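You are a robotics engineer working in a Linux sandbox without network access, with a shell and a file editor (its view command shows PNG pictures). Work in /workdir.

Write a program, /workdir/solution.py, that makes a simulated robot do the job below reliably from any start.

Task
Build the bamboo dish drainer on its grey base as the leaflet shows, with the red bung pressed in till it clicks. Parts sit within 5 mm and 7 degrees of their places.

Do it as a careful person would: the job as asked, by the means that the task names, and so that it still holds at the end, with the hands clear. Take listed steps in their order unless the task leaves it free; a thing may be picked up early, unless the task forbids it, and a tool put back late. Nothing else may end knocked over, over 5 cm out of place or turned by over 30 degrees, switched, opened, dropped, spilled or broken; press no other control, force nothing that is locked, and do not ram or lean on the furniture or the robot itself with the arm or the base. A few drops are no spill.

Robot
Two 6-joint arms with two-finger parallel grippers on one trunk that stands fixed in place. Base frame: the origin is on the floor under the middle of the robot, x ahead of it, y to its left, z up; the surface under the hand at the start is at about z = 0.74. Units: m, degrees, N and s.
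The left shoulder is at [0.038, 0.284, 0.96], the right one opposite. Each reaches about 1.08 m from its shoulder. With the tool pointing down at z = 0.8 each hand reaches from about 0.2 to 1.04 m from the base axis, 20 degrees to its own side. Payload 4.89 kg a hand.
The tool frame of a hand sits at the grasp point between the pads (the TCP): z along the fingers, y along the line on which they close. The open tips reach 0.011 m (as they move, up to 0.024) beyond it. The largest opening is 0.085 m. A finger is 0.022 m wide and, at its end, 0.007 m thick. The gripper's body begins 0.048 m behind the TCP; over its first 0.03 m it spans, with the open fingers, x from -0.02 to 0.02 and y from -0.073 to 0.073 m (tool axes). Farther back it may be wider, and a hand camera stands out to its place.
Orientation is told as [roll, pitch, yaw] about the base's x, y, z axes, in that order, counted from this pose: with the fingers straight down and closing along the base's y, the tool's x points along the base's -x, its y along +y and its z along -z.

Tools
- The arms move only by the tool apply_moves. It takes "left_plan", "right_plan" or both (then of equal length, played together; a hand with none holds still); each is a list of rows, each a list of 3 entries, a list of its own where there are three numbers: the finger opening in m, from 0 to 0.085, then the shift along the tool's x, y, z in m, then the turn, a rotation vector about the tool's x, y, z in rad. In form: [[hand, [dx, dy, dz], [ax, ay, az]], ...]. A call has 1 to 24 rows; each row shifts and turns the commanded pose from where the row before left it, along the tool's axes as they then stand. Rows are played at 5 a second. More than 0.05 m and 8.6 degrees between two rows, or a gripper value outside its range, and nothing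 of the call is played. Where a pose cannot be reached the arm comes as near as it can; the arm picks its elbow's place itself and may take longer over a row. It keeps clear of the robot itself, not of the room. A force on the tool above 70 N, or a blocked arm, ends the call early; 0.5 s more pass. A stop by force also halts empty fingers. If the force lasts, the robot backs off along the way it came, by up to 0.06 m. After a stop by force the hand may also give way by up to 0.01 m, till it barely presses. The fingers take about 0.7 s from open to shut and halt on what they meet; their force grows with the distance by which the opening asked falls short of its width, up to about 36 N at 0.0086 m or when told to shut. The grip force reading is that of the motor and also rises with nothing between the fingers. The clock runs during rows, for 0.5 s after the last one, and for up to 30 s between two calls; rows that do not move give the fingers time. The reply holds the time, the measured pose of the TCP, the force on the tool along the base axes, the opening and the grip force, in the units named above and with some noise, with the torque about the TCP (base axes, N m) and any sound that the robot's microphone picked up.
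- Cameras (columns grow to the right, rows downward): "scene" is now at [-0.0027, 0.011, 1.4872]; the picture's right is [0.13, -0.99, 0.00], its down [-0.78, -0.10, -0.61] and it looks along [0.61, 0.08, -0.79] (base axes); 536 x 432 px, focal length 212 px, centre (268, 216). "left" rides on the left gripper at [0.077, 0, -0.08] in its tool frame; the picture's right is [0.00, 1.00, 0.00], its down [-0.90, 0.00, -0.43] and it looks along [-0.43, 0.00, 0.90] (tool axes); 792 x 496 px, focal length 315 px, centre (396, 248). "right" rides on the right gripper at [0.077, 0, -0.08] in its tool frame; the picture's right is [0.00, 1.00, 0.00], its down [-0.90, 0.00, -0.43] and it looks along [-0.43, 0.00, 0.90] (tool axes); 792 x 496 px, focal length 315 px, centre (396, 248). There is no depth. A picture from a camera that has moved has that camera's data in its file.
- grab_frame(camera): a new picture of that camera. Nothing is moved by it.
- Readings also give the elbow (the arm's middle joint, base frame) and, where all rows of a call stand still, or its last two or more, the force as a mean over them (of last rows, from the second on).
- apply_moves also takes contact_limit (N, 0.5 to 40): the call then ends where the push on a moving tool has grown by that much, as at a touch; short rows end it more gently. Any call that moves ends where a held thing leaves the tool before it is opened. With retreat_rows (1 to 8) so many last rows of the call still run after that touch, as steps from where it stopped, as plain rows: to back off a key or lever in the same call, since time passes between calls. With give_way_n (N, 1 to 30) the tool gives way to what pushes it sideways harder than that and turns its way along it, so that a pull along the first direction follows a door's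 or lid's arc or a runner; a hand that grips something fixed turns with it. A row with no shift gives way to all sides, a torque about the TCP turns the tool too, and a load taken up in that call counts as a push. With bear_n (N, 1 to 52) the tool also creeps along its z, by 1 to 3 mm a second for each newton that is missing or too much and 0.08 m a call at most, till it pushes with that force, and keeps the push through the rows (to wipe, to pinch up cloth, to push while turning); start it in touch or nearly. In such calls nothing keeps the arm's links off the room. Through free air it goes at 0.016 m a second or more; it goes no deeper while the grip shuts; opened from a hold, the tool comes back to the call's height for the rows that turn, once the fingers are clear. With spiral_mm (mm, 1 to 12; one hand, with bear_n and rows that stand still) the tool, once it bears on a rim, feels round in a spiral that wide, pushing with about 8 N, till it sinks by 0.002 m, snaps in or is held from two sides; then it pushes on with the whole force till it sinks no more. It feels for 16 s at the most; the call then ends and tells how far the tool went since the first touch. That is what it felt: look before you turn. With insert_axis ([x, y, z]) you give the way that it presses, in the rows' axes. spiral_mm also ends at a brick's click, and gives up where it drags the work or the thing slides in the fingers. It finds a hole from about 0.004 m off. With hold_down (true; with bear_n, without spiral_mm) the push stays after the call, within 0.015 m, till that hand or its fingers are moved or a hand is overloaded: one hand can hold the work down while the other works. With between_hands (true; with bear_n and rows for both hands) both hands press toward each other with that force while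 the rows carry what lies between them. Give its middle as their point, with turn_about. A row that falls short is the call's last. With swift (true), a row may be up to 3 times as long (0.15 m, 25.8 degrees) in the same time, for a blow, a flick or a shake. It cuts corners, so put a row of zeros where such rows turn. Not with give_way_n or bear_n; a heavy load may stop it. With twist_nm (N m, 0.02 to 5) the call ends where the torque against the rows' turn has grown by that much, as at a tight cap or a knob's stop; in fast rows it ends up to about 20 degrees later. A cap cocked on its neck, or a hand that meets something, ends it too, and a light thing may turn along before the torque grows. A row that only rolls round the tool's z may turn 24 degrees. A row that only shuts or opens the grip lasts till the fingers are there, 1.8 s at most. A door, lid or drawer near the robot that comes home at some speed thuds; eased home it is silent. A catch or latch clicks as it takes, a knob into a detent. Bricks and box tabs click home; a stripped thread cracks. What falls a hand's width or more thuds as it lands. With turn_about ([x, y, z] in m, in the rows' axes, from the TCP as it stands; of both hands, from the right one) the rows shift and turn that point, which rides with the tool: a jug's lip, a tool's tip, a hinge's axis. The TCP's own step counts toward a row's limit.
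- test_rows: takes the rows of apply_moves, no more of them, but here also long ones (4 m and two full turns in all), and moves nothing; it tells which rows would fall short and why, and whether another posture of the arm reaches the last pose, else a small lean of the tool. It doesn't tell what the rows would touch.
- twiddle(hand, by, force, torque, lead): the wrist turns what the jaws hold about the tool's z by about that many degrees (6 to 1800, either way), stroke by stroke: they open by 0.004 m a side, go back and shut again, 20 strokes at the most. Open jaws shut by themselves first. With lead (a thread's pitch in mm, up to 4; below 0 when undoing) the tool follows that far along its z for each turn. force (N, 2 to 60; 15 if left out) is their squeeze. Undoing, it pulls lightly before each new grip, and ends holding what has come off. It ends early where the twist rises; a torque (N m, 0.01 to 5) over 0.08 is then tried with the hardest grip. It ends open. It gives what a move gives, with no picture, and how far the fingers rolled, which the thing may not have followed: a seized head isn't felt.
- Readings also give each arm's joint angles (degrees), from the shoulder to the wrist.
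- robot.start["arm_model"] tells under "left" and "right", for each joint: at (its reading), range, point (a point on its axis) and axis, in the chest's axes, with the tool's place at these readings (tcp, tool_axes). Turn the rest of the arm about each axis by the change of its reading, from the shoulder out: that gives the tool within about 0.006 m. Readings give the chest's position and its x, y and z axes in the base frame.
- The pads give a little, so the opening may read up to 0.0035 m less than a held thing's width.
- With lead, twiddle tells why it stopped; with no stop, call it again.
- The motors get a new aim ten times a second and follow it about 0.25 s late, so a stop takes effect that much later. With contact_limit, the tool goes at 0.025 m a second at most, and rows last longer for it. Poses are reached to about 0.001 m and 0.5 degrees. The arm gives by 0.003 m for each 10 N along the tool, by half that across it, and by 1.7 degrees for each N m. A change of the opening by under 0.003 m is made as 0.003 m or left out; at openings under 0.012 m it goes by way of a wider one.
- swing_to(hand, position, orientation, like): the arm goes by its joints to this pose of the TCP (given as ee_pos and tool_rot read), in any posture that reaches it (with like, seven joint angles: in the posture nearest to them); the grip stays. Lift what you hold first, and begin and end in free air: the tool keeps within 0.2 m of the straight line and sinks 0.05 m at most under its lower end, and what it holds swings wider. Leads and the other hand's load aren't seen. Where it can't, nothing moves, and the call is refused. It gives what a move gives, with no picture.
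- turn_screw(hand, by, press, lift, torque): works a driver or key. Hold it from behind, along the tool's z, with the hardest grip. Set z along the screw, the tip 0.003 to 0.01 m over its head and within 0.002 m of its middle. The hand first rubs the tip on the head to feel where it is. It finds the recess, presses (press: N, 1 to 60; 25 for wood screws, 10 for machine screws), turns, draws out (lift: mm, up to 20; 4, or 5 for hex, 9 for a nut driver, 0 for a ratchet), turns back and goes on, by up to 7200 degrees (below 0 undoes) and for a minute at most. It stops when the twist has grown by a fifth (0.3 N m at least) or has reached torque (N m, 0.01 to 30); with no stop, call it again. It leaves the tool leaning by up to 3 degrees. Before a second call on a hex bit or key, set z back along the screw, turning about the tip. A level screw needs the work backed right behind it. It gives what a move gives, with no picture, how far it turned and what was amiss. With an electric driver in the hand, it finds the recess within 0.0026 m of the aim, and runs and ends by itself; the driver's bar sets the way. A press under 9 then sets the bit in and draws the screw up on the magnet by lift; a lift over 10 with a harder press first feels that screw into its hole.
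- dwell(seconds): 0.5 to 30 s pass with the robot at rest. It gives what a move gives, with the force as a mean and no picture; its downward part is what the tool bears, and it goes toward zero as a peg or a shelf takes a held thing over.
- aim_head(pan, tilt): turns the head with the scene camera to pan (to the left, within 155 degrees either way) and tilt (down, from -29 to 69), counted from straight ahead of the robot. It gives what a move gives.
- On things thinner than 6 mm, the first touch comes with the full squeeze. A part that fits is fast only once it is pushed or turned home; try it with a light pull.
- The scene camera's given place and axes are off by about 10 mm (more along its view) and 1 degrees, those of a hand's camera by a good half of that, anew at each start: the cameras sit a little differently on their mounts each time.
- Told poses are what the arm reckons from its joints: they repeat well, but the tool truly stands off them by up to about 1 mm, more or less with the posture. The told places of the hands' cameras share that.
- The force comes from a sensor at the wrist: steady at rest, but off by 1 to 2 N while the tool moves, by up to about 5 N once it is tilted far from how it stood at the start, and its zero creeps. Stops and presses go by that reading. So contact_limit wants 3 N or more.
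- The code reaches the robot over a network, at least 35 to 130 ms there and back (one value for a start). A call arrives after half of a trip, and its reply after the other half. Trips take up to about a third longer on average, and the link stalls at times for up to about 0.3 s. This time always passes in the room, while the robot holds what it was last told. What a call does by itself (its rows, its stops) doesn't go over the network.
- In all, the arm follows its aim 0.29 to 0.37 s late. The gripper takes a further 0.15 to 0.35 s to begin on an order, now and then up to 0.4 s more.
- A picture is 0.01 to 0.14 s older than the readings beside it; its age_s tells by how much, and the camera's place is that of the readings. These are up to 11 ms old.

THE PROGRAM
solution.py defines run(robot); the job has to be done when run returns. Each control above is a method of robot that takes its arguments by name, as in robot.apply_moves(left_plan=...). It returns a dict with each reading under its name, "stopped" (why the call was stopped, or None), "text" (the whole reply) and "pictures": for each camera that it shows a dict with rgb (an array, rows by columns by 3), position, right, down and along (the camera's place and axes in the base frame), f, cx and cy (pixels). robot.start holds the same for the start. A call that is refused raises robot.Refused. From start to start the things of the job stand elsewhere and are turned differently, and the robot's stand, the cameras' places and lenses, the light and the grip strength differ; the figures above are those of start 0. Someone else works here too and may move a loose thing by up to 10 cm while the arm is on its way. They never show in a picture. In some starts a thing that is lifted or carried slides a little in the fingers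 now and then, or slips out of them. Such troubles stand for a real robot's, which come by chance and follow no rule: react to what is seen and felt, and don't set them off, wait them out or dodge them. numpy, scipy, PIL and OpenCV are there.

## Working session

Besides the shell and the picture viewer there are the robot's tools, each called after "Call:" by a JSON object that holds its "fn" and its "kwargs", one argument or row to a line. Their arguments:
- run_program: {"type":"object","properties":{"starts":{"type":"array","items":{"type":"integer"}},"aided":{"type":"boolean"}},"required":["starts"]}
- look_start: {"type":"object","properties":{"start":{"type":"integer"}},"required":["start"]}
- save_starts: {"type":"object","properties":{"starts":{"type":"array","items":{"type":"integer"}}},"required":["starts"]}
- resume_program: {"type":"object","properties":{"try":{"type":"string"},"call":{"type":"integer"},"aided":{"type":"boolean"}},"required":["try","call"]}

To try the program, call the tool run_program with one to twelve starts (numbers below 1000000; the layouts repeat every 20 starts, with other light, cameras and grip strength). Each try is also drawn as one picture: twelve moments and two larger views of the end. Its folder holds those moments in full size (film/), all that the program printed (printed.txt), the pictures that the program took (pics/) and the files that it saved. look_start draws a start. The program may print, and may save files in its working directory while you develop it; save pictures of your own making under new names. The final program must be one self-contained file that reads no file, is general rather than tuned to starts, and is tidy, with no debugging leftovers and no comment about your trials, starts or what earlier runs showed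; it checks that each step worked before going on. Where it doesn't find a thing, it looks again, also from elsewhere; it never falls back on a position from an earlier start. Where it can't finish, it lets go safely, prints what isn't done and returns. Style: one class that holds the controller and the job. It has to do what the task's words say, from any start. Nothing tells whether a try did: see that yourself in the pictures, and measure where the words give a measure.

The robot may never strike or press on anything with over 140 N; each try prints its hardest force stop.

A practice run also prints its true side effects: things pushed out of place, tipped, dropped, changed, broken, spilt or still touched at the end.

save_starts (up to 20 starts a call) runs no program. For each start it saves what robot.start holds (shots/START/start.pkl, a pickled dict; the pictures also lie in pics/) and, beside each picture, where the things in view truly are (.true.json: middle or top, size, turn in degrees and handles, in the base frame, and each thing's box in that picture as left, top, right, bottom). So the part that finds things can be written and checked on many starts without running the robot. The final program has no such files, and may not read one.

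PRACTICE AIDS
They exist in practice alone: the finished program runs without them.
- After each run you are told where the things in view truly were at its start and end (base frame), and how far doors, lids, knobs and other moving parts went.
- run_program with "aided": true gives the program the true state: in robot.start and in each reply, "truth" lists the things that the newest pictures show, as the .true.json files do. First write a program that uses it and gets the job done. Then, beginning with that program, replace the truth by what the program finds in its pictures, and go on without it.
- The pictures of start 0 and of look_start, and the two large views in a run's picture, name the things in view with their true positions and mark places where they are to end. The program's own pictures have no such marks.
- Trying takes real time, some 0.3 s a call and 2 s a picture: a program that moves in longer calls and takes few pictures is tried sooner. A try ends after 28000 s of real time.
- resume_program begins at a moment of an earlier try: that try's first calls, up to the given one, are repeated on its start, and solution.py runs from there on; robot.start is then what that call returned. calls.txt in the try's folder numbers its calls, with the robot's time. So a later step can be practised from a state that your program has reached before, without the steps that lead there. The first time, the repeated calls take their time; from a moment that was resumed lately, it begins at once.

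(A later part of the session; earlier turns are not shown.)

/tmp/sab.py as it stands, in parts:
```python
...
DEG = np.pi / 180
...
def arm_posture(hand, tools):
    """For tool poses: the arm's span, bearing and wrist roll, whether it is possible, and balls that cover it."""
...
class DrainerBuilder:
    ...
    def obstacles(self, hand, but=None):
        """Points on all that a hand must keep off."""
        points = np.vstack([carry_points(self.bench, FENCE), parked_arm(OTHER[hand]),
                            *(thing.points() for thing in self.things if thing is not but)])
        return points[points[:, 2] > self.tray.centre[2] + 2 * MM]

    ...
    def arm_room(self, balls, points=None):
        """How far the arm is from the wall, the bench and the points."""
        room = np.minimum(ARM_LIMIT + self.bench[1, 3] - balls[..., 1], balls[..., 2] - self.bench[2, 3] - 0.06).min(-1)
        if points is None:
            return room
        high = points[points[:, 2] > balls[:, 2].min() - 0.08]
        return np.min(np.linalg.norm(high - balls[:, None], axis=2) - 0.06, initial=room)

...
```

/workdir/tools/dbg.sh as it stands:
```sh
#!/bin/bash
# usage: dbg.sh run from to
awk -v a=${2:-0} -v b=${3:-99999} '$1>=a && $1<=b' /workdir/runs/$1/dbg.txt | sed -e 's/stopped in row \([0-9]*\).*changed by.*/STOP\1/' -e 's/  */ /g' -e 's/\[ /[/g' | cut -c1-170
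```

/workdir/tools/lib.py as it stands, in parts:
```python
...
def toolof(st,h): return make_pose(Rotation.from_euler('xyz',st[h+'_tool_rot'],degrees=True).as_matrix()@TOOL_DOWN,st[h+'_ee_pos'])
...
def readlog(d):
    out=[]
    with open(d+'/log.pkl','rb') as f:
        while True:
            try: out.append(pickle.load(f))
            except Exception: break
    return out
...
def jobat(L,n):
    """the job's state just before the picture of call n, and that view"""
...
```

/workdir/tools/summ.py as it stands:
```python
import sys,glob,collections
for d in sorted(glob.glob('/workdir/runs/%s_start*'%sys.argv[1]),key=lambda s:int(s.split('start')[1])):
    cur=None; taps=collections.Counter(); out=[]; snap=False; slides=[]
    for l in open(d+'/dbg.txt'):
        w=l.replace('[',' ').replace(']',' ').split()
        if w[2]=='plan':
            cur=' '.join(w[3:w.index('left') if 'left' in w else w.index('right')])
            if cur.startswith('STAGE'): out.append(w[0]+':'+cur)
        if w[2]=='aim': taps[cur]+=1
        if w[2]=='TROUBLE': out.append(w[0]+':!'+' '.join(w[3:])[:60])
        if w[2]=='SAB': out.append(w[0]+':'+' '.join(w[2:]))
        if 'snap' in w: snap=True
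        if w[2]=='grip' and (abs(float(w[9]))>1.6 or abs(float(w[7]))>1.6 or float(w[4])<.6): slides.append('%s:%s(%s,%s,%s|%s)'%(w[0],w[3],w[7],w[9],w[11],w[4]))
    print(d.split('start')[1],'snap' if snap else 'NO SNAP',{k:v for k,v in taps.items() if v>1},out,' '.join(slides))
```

Call:
{"fn": "run_program", "kwargs": {
  "starts": [100,101,102,103,104,105,106,107]
}}

```text
start 100: the program ran to its end; ended at 638 s after 292 calls; force stops 0; side effects: none; picture: runs/014_start100/film.png
truly, at the start (base frame, m): notched drainer foot middle [0.58, 0.417, 0.76], turned -90.0 degrees; drilled drainer rail middle [0.6, 0.521, 0.761], turned 0.0 degrees; notched drainer foot middle [0.58, 0.365, 0.76], turned -90.0 degrees; drilled drainer rail middle [0.6, 0.469, 0.761], turned 0.0 degrees; plate peg middle [0.705, -0.202, 0.799], turned -90.0 degrees; plate peg middle [0.705, -0.252, 0.799], turned -90.0 degrees; plate peg middle [0.657, -0.152, 0.799], turned -90.0 degrees; plate peg middle [0.657, -0.202, 0.799], turned -90.0 degrees; plate peg middle [0.657, -0.252, 0.799], turned -90.0 degrees; tall glass post middle [0.705, -0.152, 0.823], turned -90.0 degrees; plate peg middle [0.657, -0.302, 0.799], turned -90.0 degrees; plate peg middle [0.609, -0.152, 0.799], turned -90.0 degrees; plate peg middle [0.609, -0.202, 0.799], turned -90.0 degrees; plate peg middle [0.609, -0.252, 0.799], turned -90.0 degrees; plate peg middle [0.609, -0.302, 0.799], turned -90.0 degrees; tall glass post middle [0.705, -0.302, 0.823], turned -90.0 degrees
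truly, at the end (base frame, m): notched drainer foot middle [0.63, 0.039, 0.758], turned -90.0 degrees; drilled drainer rail middle [0.588, 0.144, 0.763], turned -90.0 degrees; notched drainer foot middle [0.631, 0.248, 0.758], turned -90.0 degrees; drilled drainer rail middle [0.673, 0.144, 0.763], turned -90.0 degrees; plate peg middle [0.588, 0.096, 0.81], turned -70.0 degrees; plate peg middle [0.588, 0.127, 0.81], turned -75.0 degrees; plate peg middle [0.588, 0.159, 0.81], turned -43.0 degrees; plate peg middle [0.588, 0.192, 0.81], turned -38.0 degrees; plate peg middle [0.588, 0.224, 0.81], turned -72.0 degrees; tall glass post middle [0.588, 0.064, 0.834], turned -71.0 degrees; plate peg middle [0.673, 0.096, 0.81], turned -49.0 degrees; plate peg middle [0.673, 0.128, 0.81], turned -39.0 degrees; plate peg middle [0.673, 0.159, 0.81], turned -57.0 degrees; plate peg middle [0.673, 0.192, 0.81], turned -38.0 degrees; plate peg middle [0.673, 0.224, 0.81], turned -62.0 degrees; tall glass post middle [0.673, 0.064, 0.834], turned -73.0 degrees
Trouble: the arm has fallen short of its aim
Trouble: the bung has left the fingers
Trouble: the post has left the fingers
The drainer is built.
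calls 292 t 637.7

start 101: the program ran to its end; ended at 685 s after 295 calls; force stops 0; side effects: none; picture: runs/014_start101/film.png
truly, at the start (base frame, m): notched drainer foot middle [0.63, 0.267, 0.76], turned -90.0 degrees; drilled drainer rail middle [0.65, 0.371, 0.761], turned 0.0 degrees; notched drainer foot middle [0.63, 0.215, 0.76], turned -90.0 degrees; drilled drainer rail middle [0.65, 0.319, 0.761], turned 0.0 degrees; plate peg middle [0.739, -0.357, 0.799], turned -87.0 degrees; plate peg middle [0.742, -0.407, 0.799], turned -87.0 degrees; plate peg middle [0.688, -0.309, 0.799], turned -87.0 degrees; plate peg middle [0.691, -0.359, 0.799], turned -87.0 degrees; plate peg middle [0.694, -0.409, 0.799], turned -87.0 degrees; tall glass post middle [0.736, -0.307, 0.823], turned -87.0 degrees; plate peg middle [0.697, -0.459, 0.799], turned -87.0 degrees; plate peg middle [0.64, -0.312, 0.799], turned -87.0 degrees; plate peg middle [0.643, -0.362, 0.799], turned -87.0 degrees; plate peg middle [0.646, -0.412, 0.799], turned -87.0 degrees; plate peg middle [0.649, -0.462, 0.799], turned -87.0 degrees; tall glass post middle [0.744, -0.456, 0.823], turned -87.0 degrees
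truly, at the end (base frame, m): notched drainer foot middle [0.681, -0.111, 0.758], turned -90.0 degrees; drilled drainer rail middle [0.639, -0.006, 0.763], turned -90.0 degrees; notched drainer foot middle [0.681, 0.099, 0.758], turned -90.0 degrees; drilled drainer rail middle [0.723, -0.006, 0.763], turned -90.0 degrees; plate peg middle [0.638, -0.022, 0.81], turned 14.0 degrees; plate peg middle [0.638, -0.054, 0.81], turned -4.0 degrees; plate peg middle [0.723, -0.053, 0.81], turned -26.0 degrees; plate peg middle [0.639, 0.074, 0.81], turned -51.0 degrees; plate peg middle [0.639, 0.042, 0.81], turned -13.0 degrees; tall glass post middle [0.723, -0.086, 0.834], turned -66.0 degrees; plate peg middle [0.638, 0.01, 0.81], turned -9.0 degrees; plate peg middle [0.723, 0.074, 0.81], turned -51.0 degrees; plate peg middle [0.723, 0.042, 0.81], turned -17.0 degrees; plate peg middle [0.723, 0.01, 0.81], turned -12.0 degrees; plate peg middle [0.723, -0.022, 0.81], turned -7.0 degrees; tall glass post middle [0.638, -0.086, 0.834], turned 39.0 degrees
Trouble: the rail has left the fingers
Trouble: the rail is no longer where it was
Trouble: the post has left the fingers
The drainer is built.
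calls 295 t 685.2

start 102: the program ran to its end; ended at 640 s after 284 calls; force stops 0; side effects: none; picture: runs/014_start102/film.png
truly, at the start (base frame, m): notched drainer foot middle [0.53, 0.417, 0.76], turned -90.0 degrees; drilled drainer rail middle [0.55, 0.521, 0.761], turned 0.0 degrees; notched drainer foot middle [0.53, 0.365, 0.76], turned -90.0 degrees; drilled drainer rail middle [0.55, 0.469, 0.761], turned 0.0 degrees; plate peg middle [0.636, -0.207, 0.799], turned -91.0 degrees; plate peg middle [0.636, -0.257, 0.799], turned -91.0 degrees; plate peg middle [0.589, -0.157, 0.799], turned -91.0 degrees; plate peg middle [0.588, -0.207, 0.799], turned -91.0 degrees; plate peg middle [0.588, -0.257, 0.799], turned -91.0 degrees; tall glass post middle [0.637, -0.157, 0.823], turned -91.0 degrees; plate peg middle [0.587, -0.307, 0.799], turned -91.0 degrees; plate peg middle [0.541, -0.156, 0.799], turned -91.0 degrees; plate peg middle [0.54, -0.206, 0.799], turned -91.0 degrees; plate peg middle [0.54, -0.256, 0.799], turned -91.0 degrees; plate peg middle [0.539, -0.306, 0.799], turned -91.0 degrees; tall glass post middle [0.635, -0.307, 0.823], turned -91.0 degrees
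truly, at the end (base frame, m): notched drainer foot middle [0.579, 0.039, 0.758], turned -90.0 degrees; drilled drainer rail middle [0.538, 0.144, 0.763], turned -90.0 degrees; notched drainer foot middle [0.58, 0.249, 0.758], turned -90.0 degrees; drilled drainer rail middle [0.622, 0.144, 0.763], turned -90.0 degrees; plate peg middle [0.538, 0.096, 0.81], turned -71.0 degrees; plate peg middle [0.538, 0.128, 0.81], turned -71.0 degrees; plate peg middle [0.538, 0.16, 0.81], turned -48.0 degrees; plate peg middle [0.539, 0.192, 0.81], turned -36.0 degrees; plate peg middle [0.538, 0.224, 0.81], turned -55.0 degrees; tall glass post middle [0.538, 0.064, 0.834], turned -73.0 degrees; plate peg middle [0.621, 0.096, 0.81], turned -41.0 degrees; plate peg middle [0.622, 0.128, 0.81], turned -38.0 degrees; plate peg middle [0.621, 0.16, 0.81], turned -38.0 degrees; plate peg middle [0.622, 0.192, 0.81], turned -31.0 degrees; plate peg middle [0.622, 0.224, 0.81], turned -47.0 degrees; tall glass post middle [0.621, 0.064, 0.834], turned -58.0 degrees
Trouble: the bung has left the fingers
Trouble: the foot is no longer where it was
Trouble: the cup has left the fingers
The drainer is built.
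calls 284 t 640.3

start 103: the program ran to its end; ended at 633 s after 293 calls; force stops 0; side effects: none; picture: runs/014_start103/film.png
truly, at the start (base frame, m): notched drainer foot middle [0.589, 0.507, 0.76], turned -89.0 degrees; drilled drainer rail middle [0.6, 0.471, 0.761], turned 0.0 degrees; notched drainer foot middle [0.58, 0.315, 0.76], turned -90.0 degrees; drilled drainer rail middle [0.6, 0.419, 0.761], turned 0.0 degrees; plate peg middle [0.677, -0.224, 0.799], turned -90.0 degrees; plate peg middle [0.677, -0.274, 0.799], turned -90.0 degrees; plate peg middle [0.629, -0.174, 0.799], turned -90.0 degrees; plate peg middle [0.629, -0.224, 0.799], turned -90.0 degrees; plate peg middle [0.629, -0.274, 0.799], turned -90.0 degrees; tall glass post middle [0.677, -0.174, 0.823], turned -90.0 degrees; plate peg middle [0.629, -0.324, 0.799], turned -90.0 degrees; plate peg middle [0.581, -0.174, 0.799], turned -90.0 degrees; plate peg middle [0.581, -0.224, 0.799], turned -90.0 degrees; plate peg middle [0.581, -0.274, 0.799], turned -90.0 degrees; plate peg middle [0.581, -0.324, 0.799], turned -90.0 degrees; tall glass post middle [0.677, -0.324, 0.823], turned -90.0 degrees
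truly, at the end (base frame, m): notched drainer foot middle [0.628, -0.011, 0.758], turned -91.0 degrees; drilled drainer rail middle [0.672, 0.094, 0.763], turned -91.0 degrees; notched drainer foot middle [0.63, 0.199, 0.758], turned -91.0 degrees; drilled drainer rail middle [0.588, 0.095, 0.763], turned -91.0 degrees; plate peg middle [0.588, 0.079, 0.81], turned -78.0 degrees; plate peg middle [0.587, 0.047, 0.81], turned -85.0 degrees; plate peg middle [0.671, 0.046, 0.81], turned -54.0 degrees; plate peg middle [0.588, 0.143, 0.81], turned -37.0 degrees; plate peg middle [0.588, 0.175, 0.81], turned -44.0 degrees; tall glass post middle [0.67, 0.014, 0.834], turned -80.0 degrees; plate peg middle [0.588, 0.111, 0.81], turned -28.0 degrees; plate peg middle [0.672, 0.174, 0.81], turned -54.0 degrees; plate peg middle [0.672, 0.143, 0.81], turned -33.0 degrees; plate peg middle [0.672, 0.11, 0.81], turned -28.0 degrees; plate peg middle [0.671, 0.078, 0.81], turned -20.0 degrees; tall glass post middle [0.587, 0.015, 0.834], turned -58.0 degrees
Trouble: the bung has left the fingers
Trouble: the post has left the fingers
Trouble: the cup is no longer where it was
The drainer is built.
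calls 293 t 633.3

start 104: the program ran to its end; ended at 817 s after 344 calls; force stops 0; side effects: none; picture: runs/014_start104/film.png
truly, at the start (base frame, m): notched drainer foot middle [0.53, 0.317, 0.76], turned -90.0 degrees; drilled drainer rail middle [0.55, 0.421, 0.761], turned 0.0 degrees; notched drainer foot middle [0.53, 0.265, 0.76], turned -90.0 degrees; drilled drainer rail middle [0.55, 0.369, 0.761], turned 0.0 degrees; plate peg middle [0.659, -0.294, 0.799], turned -89.0 degrees; plate peg middle [0.659, -0.344, 0.799], turned -89.0 degrees; plate peg middle [0.61, -0.244, 0.799], turned -89.0 degrees; plate peg middle [0.611, -0.294, 0.799], turned -89.0 degrees; plate peg middle [0.611, -0.344, 0.799], turned -89.0 degrees; tall glass post middle [0.658, -0.244, 0.823], turned -89.0 degrees; plate peg middle [0.612, -0.394, 0.799], turned -89.0 degrees; plate peg middle [0.562, -0.245, 0.799], turned -89.0 degrees; plate peg middle [0.563, -0.295, 0.799], turned -89.0 degrees; plate peg middle [0.563, -0.345, 0.799], turned -89.0 degrees; plate peg middle [0.564, -0.395, 0.799], turned -89.0 degrees; tall glass post middle [0.66, -0.394, 0.823], turned -89.0 degrees
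truly, at the end (base frame, m): notched drainer foot middle [0.581, 0.149, 0.758], turned -90.0 degrees; drilled drainer rail middle [0.623, 0.044, 0.763], turned -90.0 degrees; notched drainer foot middle [0.581, -0.061, 0.758], turned -90.0 degrees; drilled drainer rail middle [0.539, 0.043, 0.763], turned -90.0 degrees; plate peg middle [0.539, 0.027, 0.81], turned -3.0 degrees; plate peg middle [0.539, -0.005, 0.81], turned 28.0 degrees; plate peg middle [0.623, -0.004, 0.81], turned -30.0 degrees; plate peg middle [0.539, 0.124, 0.81], turned -48.0 degrees; plate peg middle [0.539, 0.091, 0.81], turned -20.0 degrees; tall glass post middle [0.623, -0.036, 0.834], turned -67.0 degrees; plate peg middle [0.539, 0.06, 0.81], turned -22.0 degrees; plate peg middle [0.623, 0.124, 0.81], turned -69.0 degrees; plate peg middle [0.623, 0.092, 0.81], turned -34.0 degrees; plate peg middle [0.623, 0.06, 0.81], turned -16.0 degrees; plate peg middle [0.623, 0.028, 0.81], turned -28.0 degrees; tall glass post middle [0.539, -0.037, 0.834], turned -45.0 degrees
Trouble: the bung has left the fingers
Trouble: the rail has left the fingers
Trouble: the far peg 2 doesn't sit in its place
Trouble: the cup has left the fingers
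The drainer is built.
calls 344 t 816.8

start 105: the program ran to its end; ended at 914 s after 400 calls; force stops 0; side effects: none; picture: runs/014_start105/film.png
truly, at the start (base frame, m): notched drainer foot middle [0.58, 0.417, 0.76], turned -90.0 degrees; drilled drainer rail middle [0.6, 0.521, 0.761], turned 0.0 degrees; notched drainer foot middle [0.58, 0.365, 0.76], turned -90.0 degrees; drilled drainer rail middle [0.6, 0.469, 0.761], turned 0.0 degrees; plate peg middle [0.698, -0.183, 0.799], turned -81.0 degrees; plate peg middle [0.706, -0.233, 0.799], turned -81.0 degrees; plate peg middle [0.643, -0.141, 0.799], turned -81.0 degrees; plate peg middle [0.651, -0.191, 0.799], turned -81.0 degrees; plate peg middle [0.659, -0.24, 0.799], turned -81.0 degrees; tall glass post middle [0.691, -0.134, 0.823], turned -81.0 degrees; plate peg middle [0.666, -0.29, 0.799], turned -81.0 degrees; plate peg middle [0.596, -0.149, 0.799], turned -81.0 degrees; plate peg middle [0.604, -0.198, 0.799], turned -81.0 degrees; plate peg middle [0.611, -0.247, 0.799], turned -81.0 degrees; plate peg middle [0.619, -0.297, 0.799], turned -81.0 degrees; tall glass post middle [0.714, -0.282, 0.823], turned -81.0 degrees
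truly, at the end (base frame, m): notched drainer foot middle [0.63, 0.038, 0.758], turned -90.0 degrees; drilled drainer rail middle [0.672, 0.142, 0.763], turned -90.0 degrees; notched drainer foot middle [0.63, 0.248, 0.758], turned -90.0 degrees; drilled drainer rail middle [0.588, 0.142, 0.763], turned 90.0 degrees; plate peg middle [0.588, 0.126, 0.81], turned -103.0 degrees; plate peg middle [0.588, 0.094, 0.81], turned -87.0 degrees; plate peg middle [0.672, 0.094, 0.81], turned -36.0 degrees; plate peg middle [0.588, 0.222, 0.81], turned -44.0 degrees; plate peg middle [0.587, 0.19, 0.81], turned -26.0 degrees; tall glass post middle [0.672, 0.062, 0.834], turned -17.0 degrees; plate peg middle [0.588, 0.158, 0.81], turned -19.0 degrees; plate peg middle [0.672, 0.222, 0.81], turned -30.0 degrees; plate peg middle [0.672, 0.19, 0.81], turned -9.0 degrees; plate peg middle [0.672, 0.158, 0.81], turned 4.0 degrees; plate peg middle [0.672, 0.126, 0.81], turned -18.0 degrees; tall glass post middle [0.588, 0.062, 0.834], turned -63.0 degrees
Trouble: the bung has left the fingers
Trouble: the foot has left the fingers
Trouble: the foot is no longer where it was
Trouble: the rail has left the fingers
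Trouble: stopped in row 2 (right hand): the force on the tool changed by as much as was asked; the commanded pose now lies on the row's line, as far along as the tool got
Trouble: the peg has left the fingers
Trouble: the far post doesn't go in
The drainer is built.
calls 400 t 914.3

start 106: the program ran to its end; ended at 388 s after 136 calls; force stops 0; side effects: none; picture: runs/014_start106/film.png
truly, at the start (base frame, m): notched drainer foot middle [0.678, 0.32, 0.76], turned -93.0 degrees; drilled drainer rail middle [0.703, 0.423, 0.761], turned -3.0 degrees; notched drainer foot middle [0.693, 0.259, 0.76], turned -107.0 degrees; drilled drainer rail middle [0.701, 0.371, 0.761], turned -3.0 degrees; plate peg middle [0.802, -0.292, 0.799], turned -93.0 degrees; plate peg middle [0.8, -0.342, 0.799], turned -93.0 degrees; plate peg middle [0.757, -0.24, 0.799], turned -93.0 degrees; plate peg middle [0.754, -0.29, 0.799], turned -93.0 degrees; plate peg middle [0.752, -0.34, 0.799], turned -93.0 degrees; tall glass post middle [0.805, -0.242, 0.823], turned -93.0 degrees; plate peg middle [0.749, -0.389, 0.799], turned -93.0 degrees; plate peg middle [0.709, -0.237, 0.799], turned -93.0 degrees; plate peg middle [0.706, -0.287, 0.799], turned -93.0 degrees; plate peg middle [0.704, -0.337, 0.799], turned -93.0 degrees; plate peg middle [0.701, -0.387, 0.799], turned -93.0 degrees; tall glass post middle [0.797, -0.392, 0.823], turned -93.0 degrees
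truly, at the end (base frame, m): notched drainer foot middle [0.688, 0.197, 0.749], turned -85.0 degrees; drilled drainer rail middle [0.703, 0.423, 0.761], turned -3.0 degrees; notched drainer foot middle [0.73, 0.148, 0.758], turned -90.0 degrees; drilled drainer rail middle [0.701, 0.371, 0.761], turned -3.0 degrees; plate peg middle [0.802, -0.292, 0.799], turned -93.0 degrees; plate peg middle [0.8, -0.342, 0.799], turned -93.0 degrees; plate peg middle [0.757, -0.24, 0.799], turned -93.0 degrees; plate peg middle [0.754, -0.29, 0.799], turned -93.0 degrees; plate peg middle [0.752, -0.34, 0.799], turned -93.0 degrees; tall glass post middle [0.805, -0.242, 0.823], turned -93.0 degrees; plate peg middle [0.749, -0.389, 0.799], turned -93.0 degrees; plate peg middle [0.709, -0.237, 0.799], turned -93.0 degrees; plate peg middle [0.706, -0.287, 0.799], turned -93.0 degrees; plate peg middle [0.704, -0.337, 0.799], turned -93.0 degrees; plate peg middle [0.701, -0.387, 0.799], turned -93.0 degrees; tall glass post middle [0.797, -0.392, 0.823], turned -93.0 degrees
Trouble: the foot has left the fingers
Trouble: there is no way to grip a foot
Trouble: there is no way to grip a foot
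Trouble: there is no way to grip a foot
Trouble: there is no way to grip a foot
Trouble: there is no way to grip a foot
Trouble: there is no way to grip a foot
Trouble: there is no way to grip a foot
Trouble: there is no way to grip a foot
Trouble: there is no way to grip a foot
Trouble: there is no way to grip a foot
Not in place: foot 2, far rail, near rail, far peg 1, far peg 2, far peg 3, far peg 4, far peg 5, near peg 1, near peg 2, near peg 3, near peg 4, near peg 5, far post, near post, cup.
calls 136 t 388.0

start 107: the program ran to its end; ended at 647 s after 290 calls; force stops 0; side effects: none; picture: runs/014_start107/film.png
truly, at the start (base frame, m): notched drainer foot middle [0.53, 0.317, 0.76], turned -90.0 degrees; drilled drainer rail middle [0.562, 0.472, 0.753], turned -1.0 degrees; notched drainer foot middle [0.53, 0.265, 0.76], turned -90.0 degrees; drilled drainer rail middle [0.55, 0.369, 0.761], turned 0.0 degrees; plate peg middle [0.633, -0.303, 0.799], turned -94.0 degrees; plate peg middle [0.629, -0.353, 0.799], turned -94.0 degrees; plate peg middle [0.588, -0.25, 0.799], turned -94.0 degrees; plate peg middle [0.585, -0.299, 0.799], turned -94.0 degrees; plate peg middle [0.581, -0.349, 0.799], turned -94.0 degrees; tall glass post middle [0.636, -0.253, 0.823], turned -94.0 degrees; plate peg middle [0.578, -0.399, 0.799], turned -94.0 degrees; plate peg middle [0.54, -0.246, 0.799], turned -94.0 degrees; plate peg middle [0.537, -0.296, 0.799], turned -94.0 degrees; plate peg middle [0.533, -0.346, 0.799], turned -94.0 degrees; plate peg middle [0.53, -0.396, 0.799], turned -94.0 degrees; tall glass post middle [0.626, -0.403, 0.823], turned -94.0 degrees
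truly, at the end (base frame, m): notched drainer foot middle [0.58, -0.061, 0.758], turned -90.0 degrees; drilled drainer rail middle [0.538, 0.044, 0.763], turned -90.0 degrees; notched drainer foot middle [0.581, 0.149, 0.758], turned -90.0 degrees; drilled drainer rail middle [0.622, 0.044, 0.763], turned -90.0 degrees; plate peg middle [0.537, -0.004, 0.81], turned -66.0 degrees; plate peg middle [0.538, 0.028, 0.81], turned 16.0 degrees; plate peg middle [0.538, 0.06, 0.81], turned -32.0 degrees; plate peg middle [0.538, 0.092, 0.81], turned -30.0 degrees; plate peg middle [0.538, 0.124, 0.81], turned -47.0 degrees; tall glass post middle [0.537, -0.036, 0.834], turned -66.0 degrees; plate peg middle [0.622, -0.004, 0.81], turned -15.0 degrees; plate peg middle [0.622, 0.028, 0.81], turned -45.0 degrees; plate peg middle [0.622, 0.06, 0.81], turned -38.0 degrees; plate peg middle [0.622, 0.091, 0.81], turned -31.0 degrees; plate peg middle [0.623, 0.124, 0.81], turned -54.0 degrees; tall glass post middle [0.622, -0.037, 0.834], turned -53.0 degrees
Trouble: the bung has left the fingers
Trouble: stopped in row 2 (right hand): the arm was blocked (forearm on something outside); the commanded pose is now the measured one
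Trouble: stopped in row 15 (right hand): the arm was blocked (forearm on something outside); the commanded pose is now the measured one
Trouble: the post has left the fingers
The drainer is built.
calls 290 t 646.9
```

```bash
cd /workdir && python3 tools/summ.py 014; tools/dbg.sh 014_start107 28 330 | grep -v "review\|^ *[0-9]* [0-9.]* [a-z]* [01]\.[0-9]* [0-9]* \[" | grep -B4 -A4 "err\|TROUBLE" | cut -c1-190
```

```text
100 snap {} ['28:STAGE bung', '31:!the arm has fallen short of its aim', '41:STAGE bung', '47:SAB bung 0.56 -172.75 -198.51 39.14', '49:!the bung has left the fingers', '56:STAGE bung', '243:SAB post -0.12 75.28 -410.42 103.1', '245:!the post has left the fingers'] 
101 snap {} ['28:STAGE bung', '96:SAB rail 0.70 -37.33 151.46 69.95', '98:!the rail has left the fingers', '105:STAGE rail', '107:!the rail is no longer where it was', '256:SAB post 0.52 12.01 -229.42 118.22', '258:!the post has left the fingers'] 273:post(-0.25,0.03,-0.1|0.52)
102 snap {} ['33:SAB bung -0.05 117.02 -249.81 28.46', '35:!the bung has left the fingers', '59:!the foot is no longer where it was', '256:SAB cup -0.03 -125.84 -264.91 76.26', '258:!the cup has left the fingers'] 
103 snap {} ['34:SAB bung 0.93 -50.54 -132.91 66.7', '36:!the bung has left the fingers', '43:STAGE bung', '233:SAB post 0.60 42.76 -119.07 132.93', '235:!the post has left the fingers', '266:!the cup is no longer where it was'] 
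104 snap {} ['35:SAB bung 0.61 -7.67 -161.49 50.89', '37:!the bung has left the fingers', '44:STAGE bung', '109:!the rail has left the fingers', '116:STAGE rail', '136:STAGE rail', "189:!the far peg 2 doesn't sit in its place", '316:SAB cup -0.07 -160.79 -408.08 75.54', '318:!the cup has left the fingers'] 51:bung(-1.58,1.64,0.24|0.78)
105 snap {'far post': 8} ['47:SAB bung 0.05 -160.22 -346.79 36.55', '49:!the bung has left the fingers', '76:!the foot has left the fingers', '96:!the foot is no longer where it was', '131:!the rail has left the fingers', '138:STAGE rail', '158:STAGE rail', '280:!stopped in row 2 (right hand): the force on the tool changed', '303:SAB peg -0.07 87.25 -386.12 77.55', '305:!the peg has left the fingers', "357:!the far post doesn't go in"] 63:bung(-0.57,1.62,0.36|0.83) 330:post(-0.56,-3.31,-0.96|0.85) 334:post(0.58,-3.07,0.64|0.84) 342:post(0.48,-1.71,0.99|0.92)
106 snap {} ['49:SAB foot 0.48 -30. 243.33 69.02', '51:!the foot has left the fingers', '69:!there is no way to grip a foot', '76:!there is no way to grip a foot', '83:!there is no way to grip a foot', '91:!there is no way to grip a foot', '98:!there is no way to grip a foot', '106:!there is no way to grip a foot', '113:!there is no way to grip a foot', '120:!there is no way to grip a foot', '127:!there is no way to grip a foot', '134:!there is no way to grip a foot'] 
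107 snap {} ['28:STAGE bung', '34:SAB bung 0.17 -39.21 -166.14 61.51', '36:!the bung has left the fingers', '46:!stopped in row 2 (right hand): the arm was blocked (forearm ', '55:!stopped in row 15 (right hand): the arm was blocked (forearm', '241:SAB post 0.63 42.58 -190.27 253.23', '243:!the post has left the fingers'] 72:bung(0.09,-1.83,0.36|0.58)
 28 86.0 plan STAGE bung right c12.7 w26 open [40, 40] at [561.23 -185.58 751.77] | lean 36 roll 59 | lean 10 roll -7
 34 109.8 SAB bung 0.17 [-39.21 -166.14 61.51]
 36 113.5 TROUBLE the bung has left the fingers
 43 127.8 plan bung right c6.0 w14 open [28, 28] at [563.96 -112.89 754.89] | lean 49 roll 19 | lean 0 roll -63
 46 137.6 err [-3.5 5.56 1.48 -3.95 2.39 -0.55]
 46 137.6 TROUBLE stopped in row 2 (right hand): the arm was blocked (forearm on something outside); the commanded pose is now the measured one
 53 151.7 plan bung right c7.9 w14 open [28, 28] at [563.76 -112.69 756.56] | lean 54 roll -147 | lean 0 roll -63
 55 163.2 err [-4.21 0.32 26.48 -0.14 0.04 0.16]
 55 163.2 TROUBLE stopped in row 15 (right hand): the arm was blocked (forearm on something outside); the commanded pose is now the measured one
 62 176.7 plan bung left c7.9 w14 open [28, 28] at [563.81 -112.91 756.37] | lean 54 roll -70 | lean 0 roll 99
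 72 203.8 grip bung 0.58 0.56 65 [0.09 0. -1.83 -0. 0.36 -0. ]
 72 203.8 aim [0. 0. 0.]
 73 207.5 press 7 [0.23 -0.14 7.43 -0.2 0.27 -0.07] [-0.5, -0.1, 1.5] STOP11
--
 231 528.0 aim [0. 0. 0.]
 232 532.4 press 7 [0.08 0.08 -0.03 -0.04 -0.22 0.1 ] [0.5, -0.2, -0.4] STOP15
 235 535.5 plan far post right c0.0 w17 open [31, 31] at [624.83 -403.07 822.84] | lean 0 roll 7 | lean 0 roll 7
 241 549.2 SAB post 0.63 [42.58 -190.27 253.23]
 243 553.1 TROUBLE the post has left the fingers
 250 565.2 plan far post right c0.2 w17 open [31, 31] at [623.41 -182.25 814.04] | lean 0 roll -38 | lean 0 roll -38
 257 579.1 grip post 0.82 0.79 120 [0.05 -0.17 0.31 0.05 0.21 -0. ]
 257 579.1 aim [0. 0. 0.]
 258 583.6 press 7 [0.61 -0.46 0.14 -0.09 -0.26 -0.09] [0.6, 1.2, 1.1] STOP15
```

```bash
cd /workdir && cat tools/calls.py; python3 tools/calls.py 014_start107 44 47; python3 tools/calls.py 014_start107 54 56; python3 tools/calls.py 014_start100 29 32; tools/dbg.sh 014_start100 28 41 | grep -v "review\|right$"; python3 - <<'E'
exec(open('/workdir/tools/lib.py').read())
for r,ns in (('014_start107',(46,55)),('014_start100',(31,))):
    L=readlog('runs/'+r)
    for n in ns:
        rep=L[n][2]; t=toolof(rep,'right'); p=arm_posture('right',t)
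        print(r,n,'elbow',rep['right_elbow'],'joints',rep['right_joint angles'],'span',p.span,'roll',p.roll/DEG,'\n',p.balls*1000, 'z',t[:3,2])
    print(L[1][2].get('pictures',{}).keys())
E
```

```text
import sys
exec(open('/workdir/tools/lib.py').read())
L=readlog('/workdir/runs/'+sys.argv[1])
for n in range(int(sys.argv[2]),min(int(sys.argv[3])+1,len(L))):
    name,kw,rep=L[n]
    if name=='grab_frame': print(n,'pic',kw['camera'],list(rep['pictures'].values())[0].get('age_s')); continue
    h='left' if 'left_plan' in kw else 'right'
    rows=kw.get(h+'_plan',[])
    print(n,rep['time_s'],h[0],len(rows),'o%.0f'%(rows[0][0]*1000) if rows else name,{k:v for k,v in kw.items() if 'plan' not in k} or '',np.array(rep[h+'_ee_pos'])*1000,rep[h+'_tool_rot'],rep[h+'_force'],rep[h+'_wrist_torque'],'g%.1f'%(rep[h+'_finger_gap']*1000),rep[h+'_grip_force'],(rep['stopped'] or '')[:18],{k:v for k,v in rep.items() if 'sound' in k or 'hear' in k} or '')
44 135.7 r 17 o28  [ 554.4 -134.3  810.7] [16.6, -46.5, 26.0] [4.0, -0.4, -1.1] [0.16, 0.35, 0.26] g27.6 0.1  
45 pic right 0.044
46 137.6 r 2 o28 {'contact_limit': 6} [ 552.9 -133.5  826.1] [17.1, -48.2, 25.7] [3.9, 0.1, -2.2] [0.19, 0.24, 0.2] g27.6 0.0 stopped in row 2 ( 
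47 139.6 r 7 o28  [ 559.2 -141.3  875.1] [17.1, -48.2, 25.7] [3.9, -0.8, -1.7] [0.25, 0.3, 0.27] g27.6 0.1  
54 159.0 r 24 o28  [ 548.3 -144.7  871.8] [36.0, 15.9, -60.5] [2.8, -1.0, -1.2] [0.22, 0.28, 0.18] g27.9 0.1  
55 163.2 r 15 o28  [ 544.4 -129.9  837.9] [0.1, 54.3, -130.6] [4.1, -0.3, -2.0] [0.24, 0.26, 0.29] g27.9 0.0 stopped in row 15  
56 165.2 r 7 o28  [ 544.7 -129.6  888.2] [0.1, 54.3, -130.6] [4.4, -0.2, -1.6] [0.19, 0.31, 0.28] g27.9 0.1  
29 102.9 r 13 o85  [ 360.1 -399.4 1100. ] [-0.1, -0.1, 0.1] [0.5, -0.5, -0.2] [0.09, 0.03, 0.0] g85.1 0.1  
30 109.1 l 24 o28  [ 408.9 -270.3  827.2] [1.6, 7.5, -166.1] [-0.9, -0.5, -1.2] [0.09, -0.16, 0.01] g27.9 0.0  
31 110.2 l 4 o28  [ 412.  -307.1  810.2] [0.3, 8.1, -176.2] [-0.2, 0.2, -1.4] [-0.02, -0.06, -0.01] g27.9 0.0  
32 111.0 l 7 o28  [ 411.7 -306.8  812.9] [0.4, 8.1, -176.2] [-0.9, 0.1, -0.7] [-0.02, -0.14, -0.02] g27.9 0.0  
 28 86.0 plan STAGE bung left c13.7 w14 open [28, 28] at [432.83 -320.63 752.21] | lean 8 roll -123 | lean 40 roll -8
 31 110.2 err [-0.6 13.55 6.19 -0.31 0.25 3.7 ]
 31 110.2 TROUBLE the arm has fallen short of its aim
 32 111.0 err [-0.28 0.04 -47.3 -0.1 -0.01 -0.01]
 41 129.7 plan STAGE bung right c15.1 w14 open [28, 28] at [433.19 -320.92 751.98] | lean 8 roll 7 | lean 40 roll -51
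014_start107 46 elbow [0.3079, -0.4039, 1.3051] joints [2.1, 35.7, 0.0, 137.1, 212.9, 56.3, -18.7] span 0.30014012756190056 roll 18.720470030774155 
 [[ 428.28 -272.51  980.4 ]
 [ 351.76 -275.29  916.08]
 [ 356.38 -402.21  916.08]
 [ 346.45 -403.07  995.44]
 [ 336.53 -403.93 1074.8 ]
 [ 307.76 -406.43 1304.93]] z [ 0.51  0.57 -0.64]
014_start107 55 elbow [0.3119, -0.4081, 1.3021] joints [1.2, 36.5, 0.0, 138.7, 218.1, 52.9, 146.9] span 0.2897328180266725 roll -146.84452748109626 
 [[ 416.08 -278.96  979.23]
 [ 342.81 -280.41  911.19]
 [ 345.31 -407.38  911.19]
 [ 338.59 -408.    990.88]
 [ 331.87 -408.62 1070.58]
 [ 312.39 -410.41 1301.69]] z [ 0.53  0.62 -0.58]
dict_keys(['scene'])
014_start100 31 elbow [-0.1431, -0.3279, 1.3219] joints [-22.5, -31.6, 0.0, 118.7, 87.3, 90.1, -22.6] span 0.41768492336385477 roll 22.637079658758346 
 [[ 359.68 -399.28 1342.2 ]
 [ 267.31 -360.95 1341.97]
 [ 218.64 -478.25 1341.97]
 [ 144.62 -448.19 1337.89]
 [  70.61 -418.13 1333.81]
 [-144.04 -330.95 1321.98]] z [ 0. -0. -1.]
dict_keys(['scene'])
```

View /workdir/runs/014_start107/film.png

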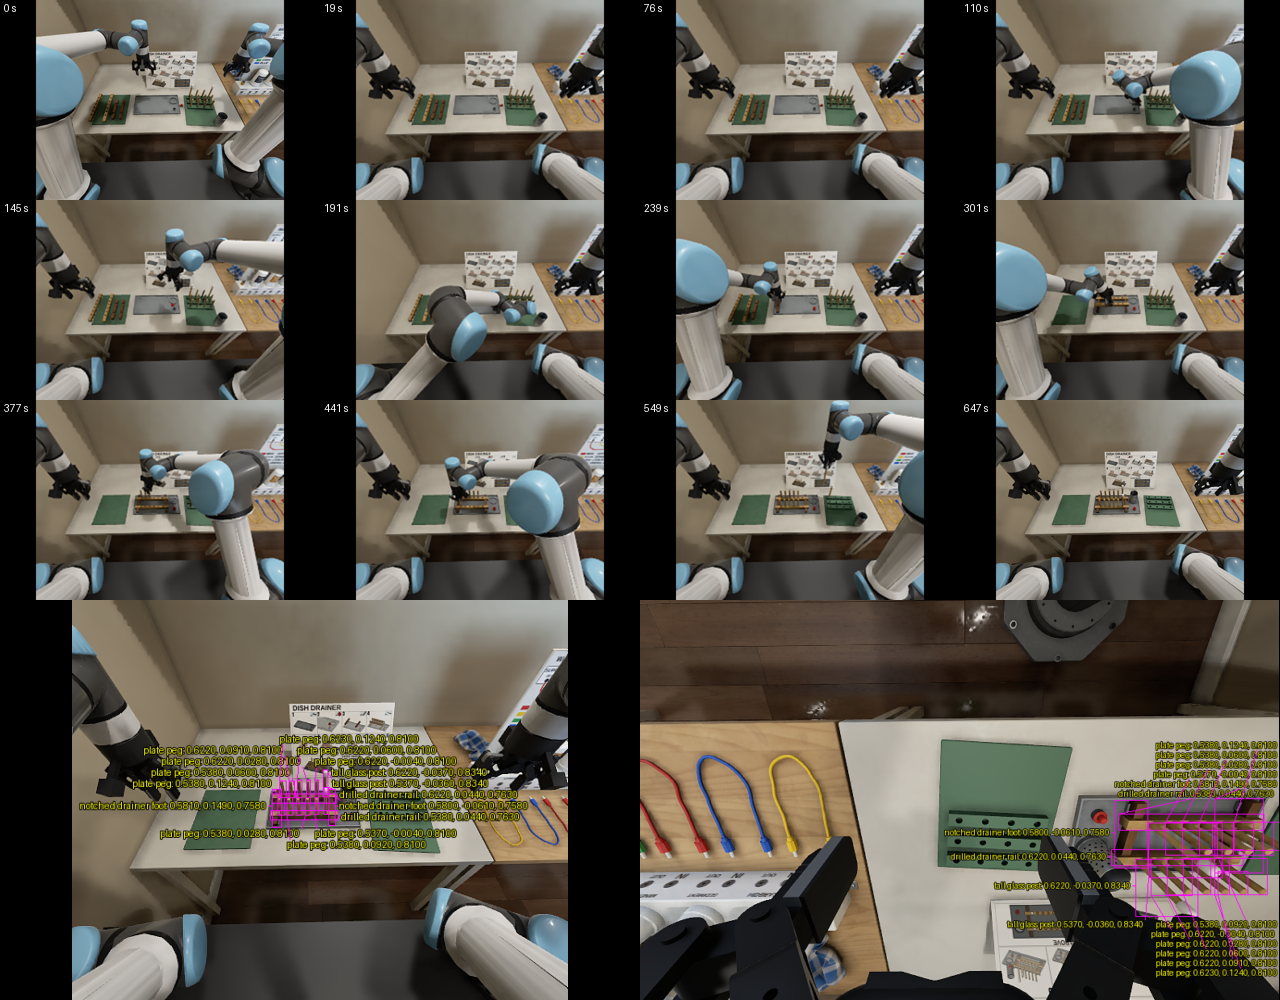

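```bash
cd /workdir && grep " cup \|rack" runs/014_start107/dbg.txt | cut -c1-150; python3 - <<'E'
exec(open('/workdir/tools/lib.py').read())
L=readlog('runs/014_start107')
for n in (44,46,55):
    rep=L[n][2]; t=toolof(rep,'right'); p=arm_posture('right',t)
    job,v=jobat(L,45); print(n,p.balls[2]*1000,job.arm_room(p.balls,job.obstacles('right')))
print(L[0][2]['arm_model']['right'])
E
python3 - <<'E'
import cv2,numpy as np
a=cv2.imread('/workdir/runs/014_start107/film/'+sorted(__import__('os').listdir('/workdir/runs/014_start107/film'))[5]); print(a.shape)
b=cv2.imread('/workdir/runs/014_start107/film/'+sorted(__import__('os').listdir('/workdir/runs/014_start107/film'))[4])
cv2.imwrite('/workdir/v/b.png',cv2.resize(np.hstack([a,b]),None,fx=1.5,fy=1.5))
E
```

```text
  28   86.0 rack 0.83 2046 [ 524.68 -320.87  739.87][-0.  0.  1.] right
  28   86.0 cup 0.85 668 [ 405.78 -412.36  795.34][0. 0. 1.] right
  43  127.8 review rack 0.96 0.94 1154 [-0.11  0.19  0.    0.   -0.    0.  ]
  53  151.7 review rack 0.93 0.80 1182 [ 0.04  0.13 -0.    0.   -0.   -0.02]
  62  176.7 review rack 0.95 0.93 1139 [ 0.03 -0.14  0.    0.   -0.    0.03]
 250  565.2 review rack 0.92 0.86 1396 [ 0.1  -0.05  0.    0.   -0.    0.07]
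 272  605.7 plan cup right  c0.0 w56 open [70, 70] at [ 405.78 -412.36  796.14] | lean  0 roll    2 | lean  0 roll   -1
 274  614.1 review cup 0.69 0.56 239 [ 0.53  0.08 -0.18 -0.06  0.08  0.  ]
 279  624.2 grip cup 0.73 0.53 237 [ 0.15 -0.02 -0.12  0.01  0.03 -0.  ]
 283  631.5 review cup 0.80 0.64 192 [-0.53 -0.16  0.12 -0.25  0.42 -0.  ]
 289  642.0 review cup 0.81 0.66 466 [-0.67  0.22 -0.12  0.66  0.8  -0.  ]
44 [ 360.39 -400.46  908.38] 0.007569983487316592
46 [ 356.38 -402.21  916.08] 0.015914891135440673
55 [ 345.31 -407.38  911.19] 0.015146600628847928
{'at': [-21.18, 13.6, 0.0, 98.7, 112.33, 89.98, -21.19], 'range': [[-170.0, 170.0], [-95.0, 112.0], [0.0, 0.0], [2.0, 164.0], [-66.0, 273.0], [-170.0, 170.0], [-175.0, 175.0]], 'point': [[0.06, -0.42, 0.0], [0.1099, -0.2913, 0.0], [0.1099, -0.2913, 0.0], [0.1557, -0.4496, 0.4131], [0.4939, -0.5806, 0.2643], [0.5398, -0.4622, 0.2643], [0.6331, -0.4983, 0.1644]], 'axis': [[0.0, 0.0, 1.0], [0.3612, 0.9325, 0.0], [0.0, 0.0, 0.0], [0.3612, 0.9325, 0.0], [-0.3612, -0.9325, 0.0], [-0.9325, 0.3612, -0.0005], [0.0006, 0.0001, -1.0]], 'slides': [False, False, False, False, False, False, False], 'tcp': [0.6332, -0.4983, 0.0223], 'tool_axes': [[-1.0, -0.0002, -0.0006], [-0.0002, 1.0, 0.0001], [0.0006, 0.0001, -1.0]]}
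(400, 640, 3)
```

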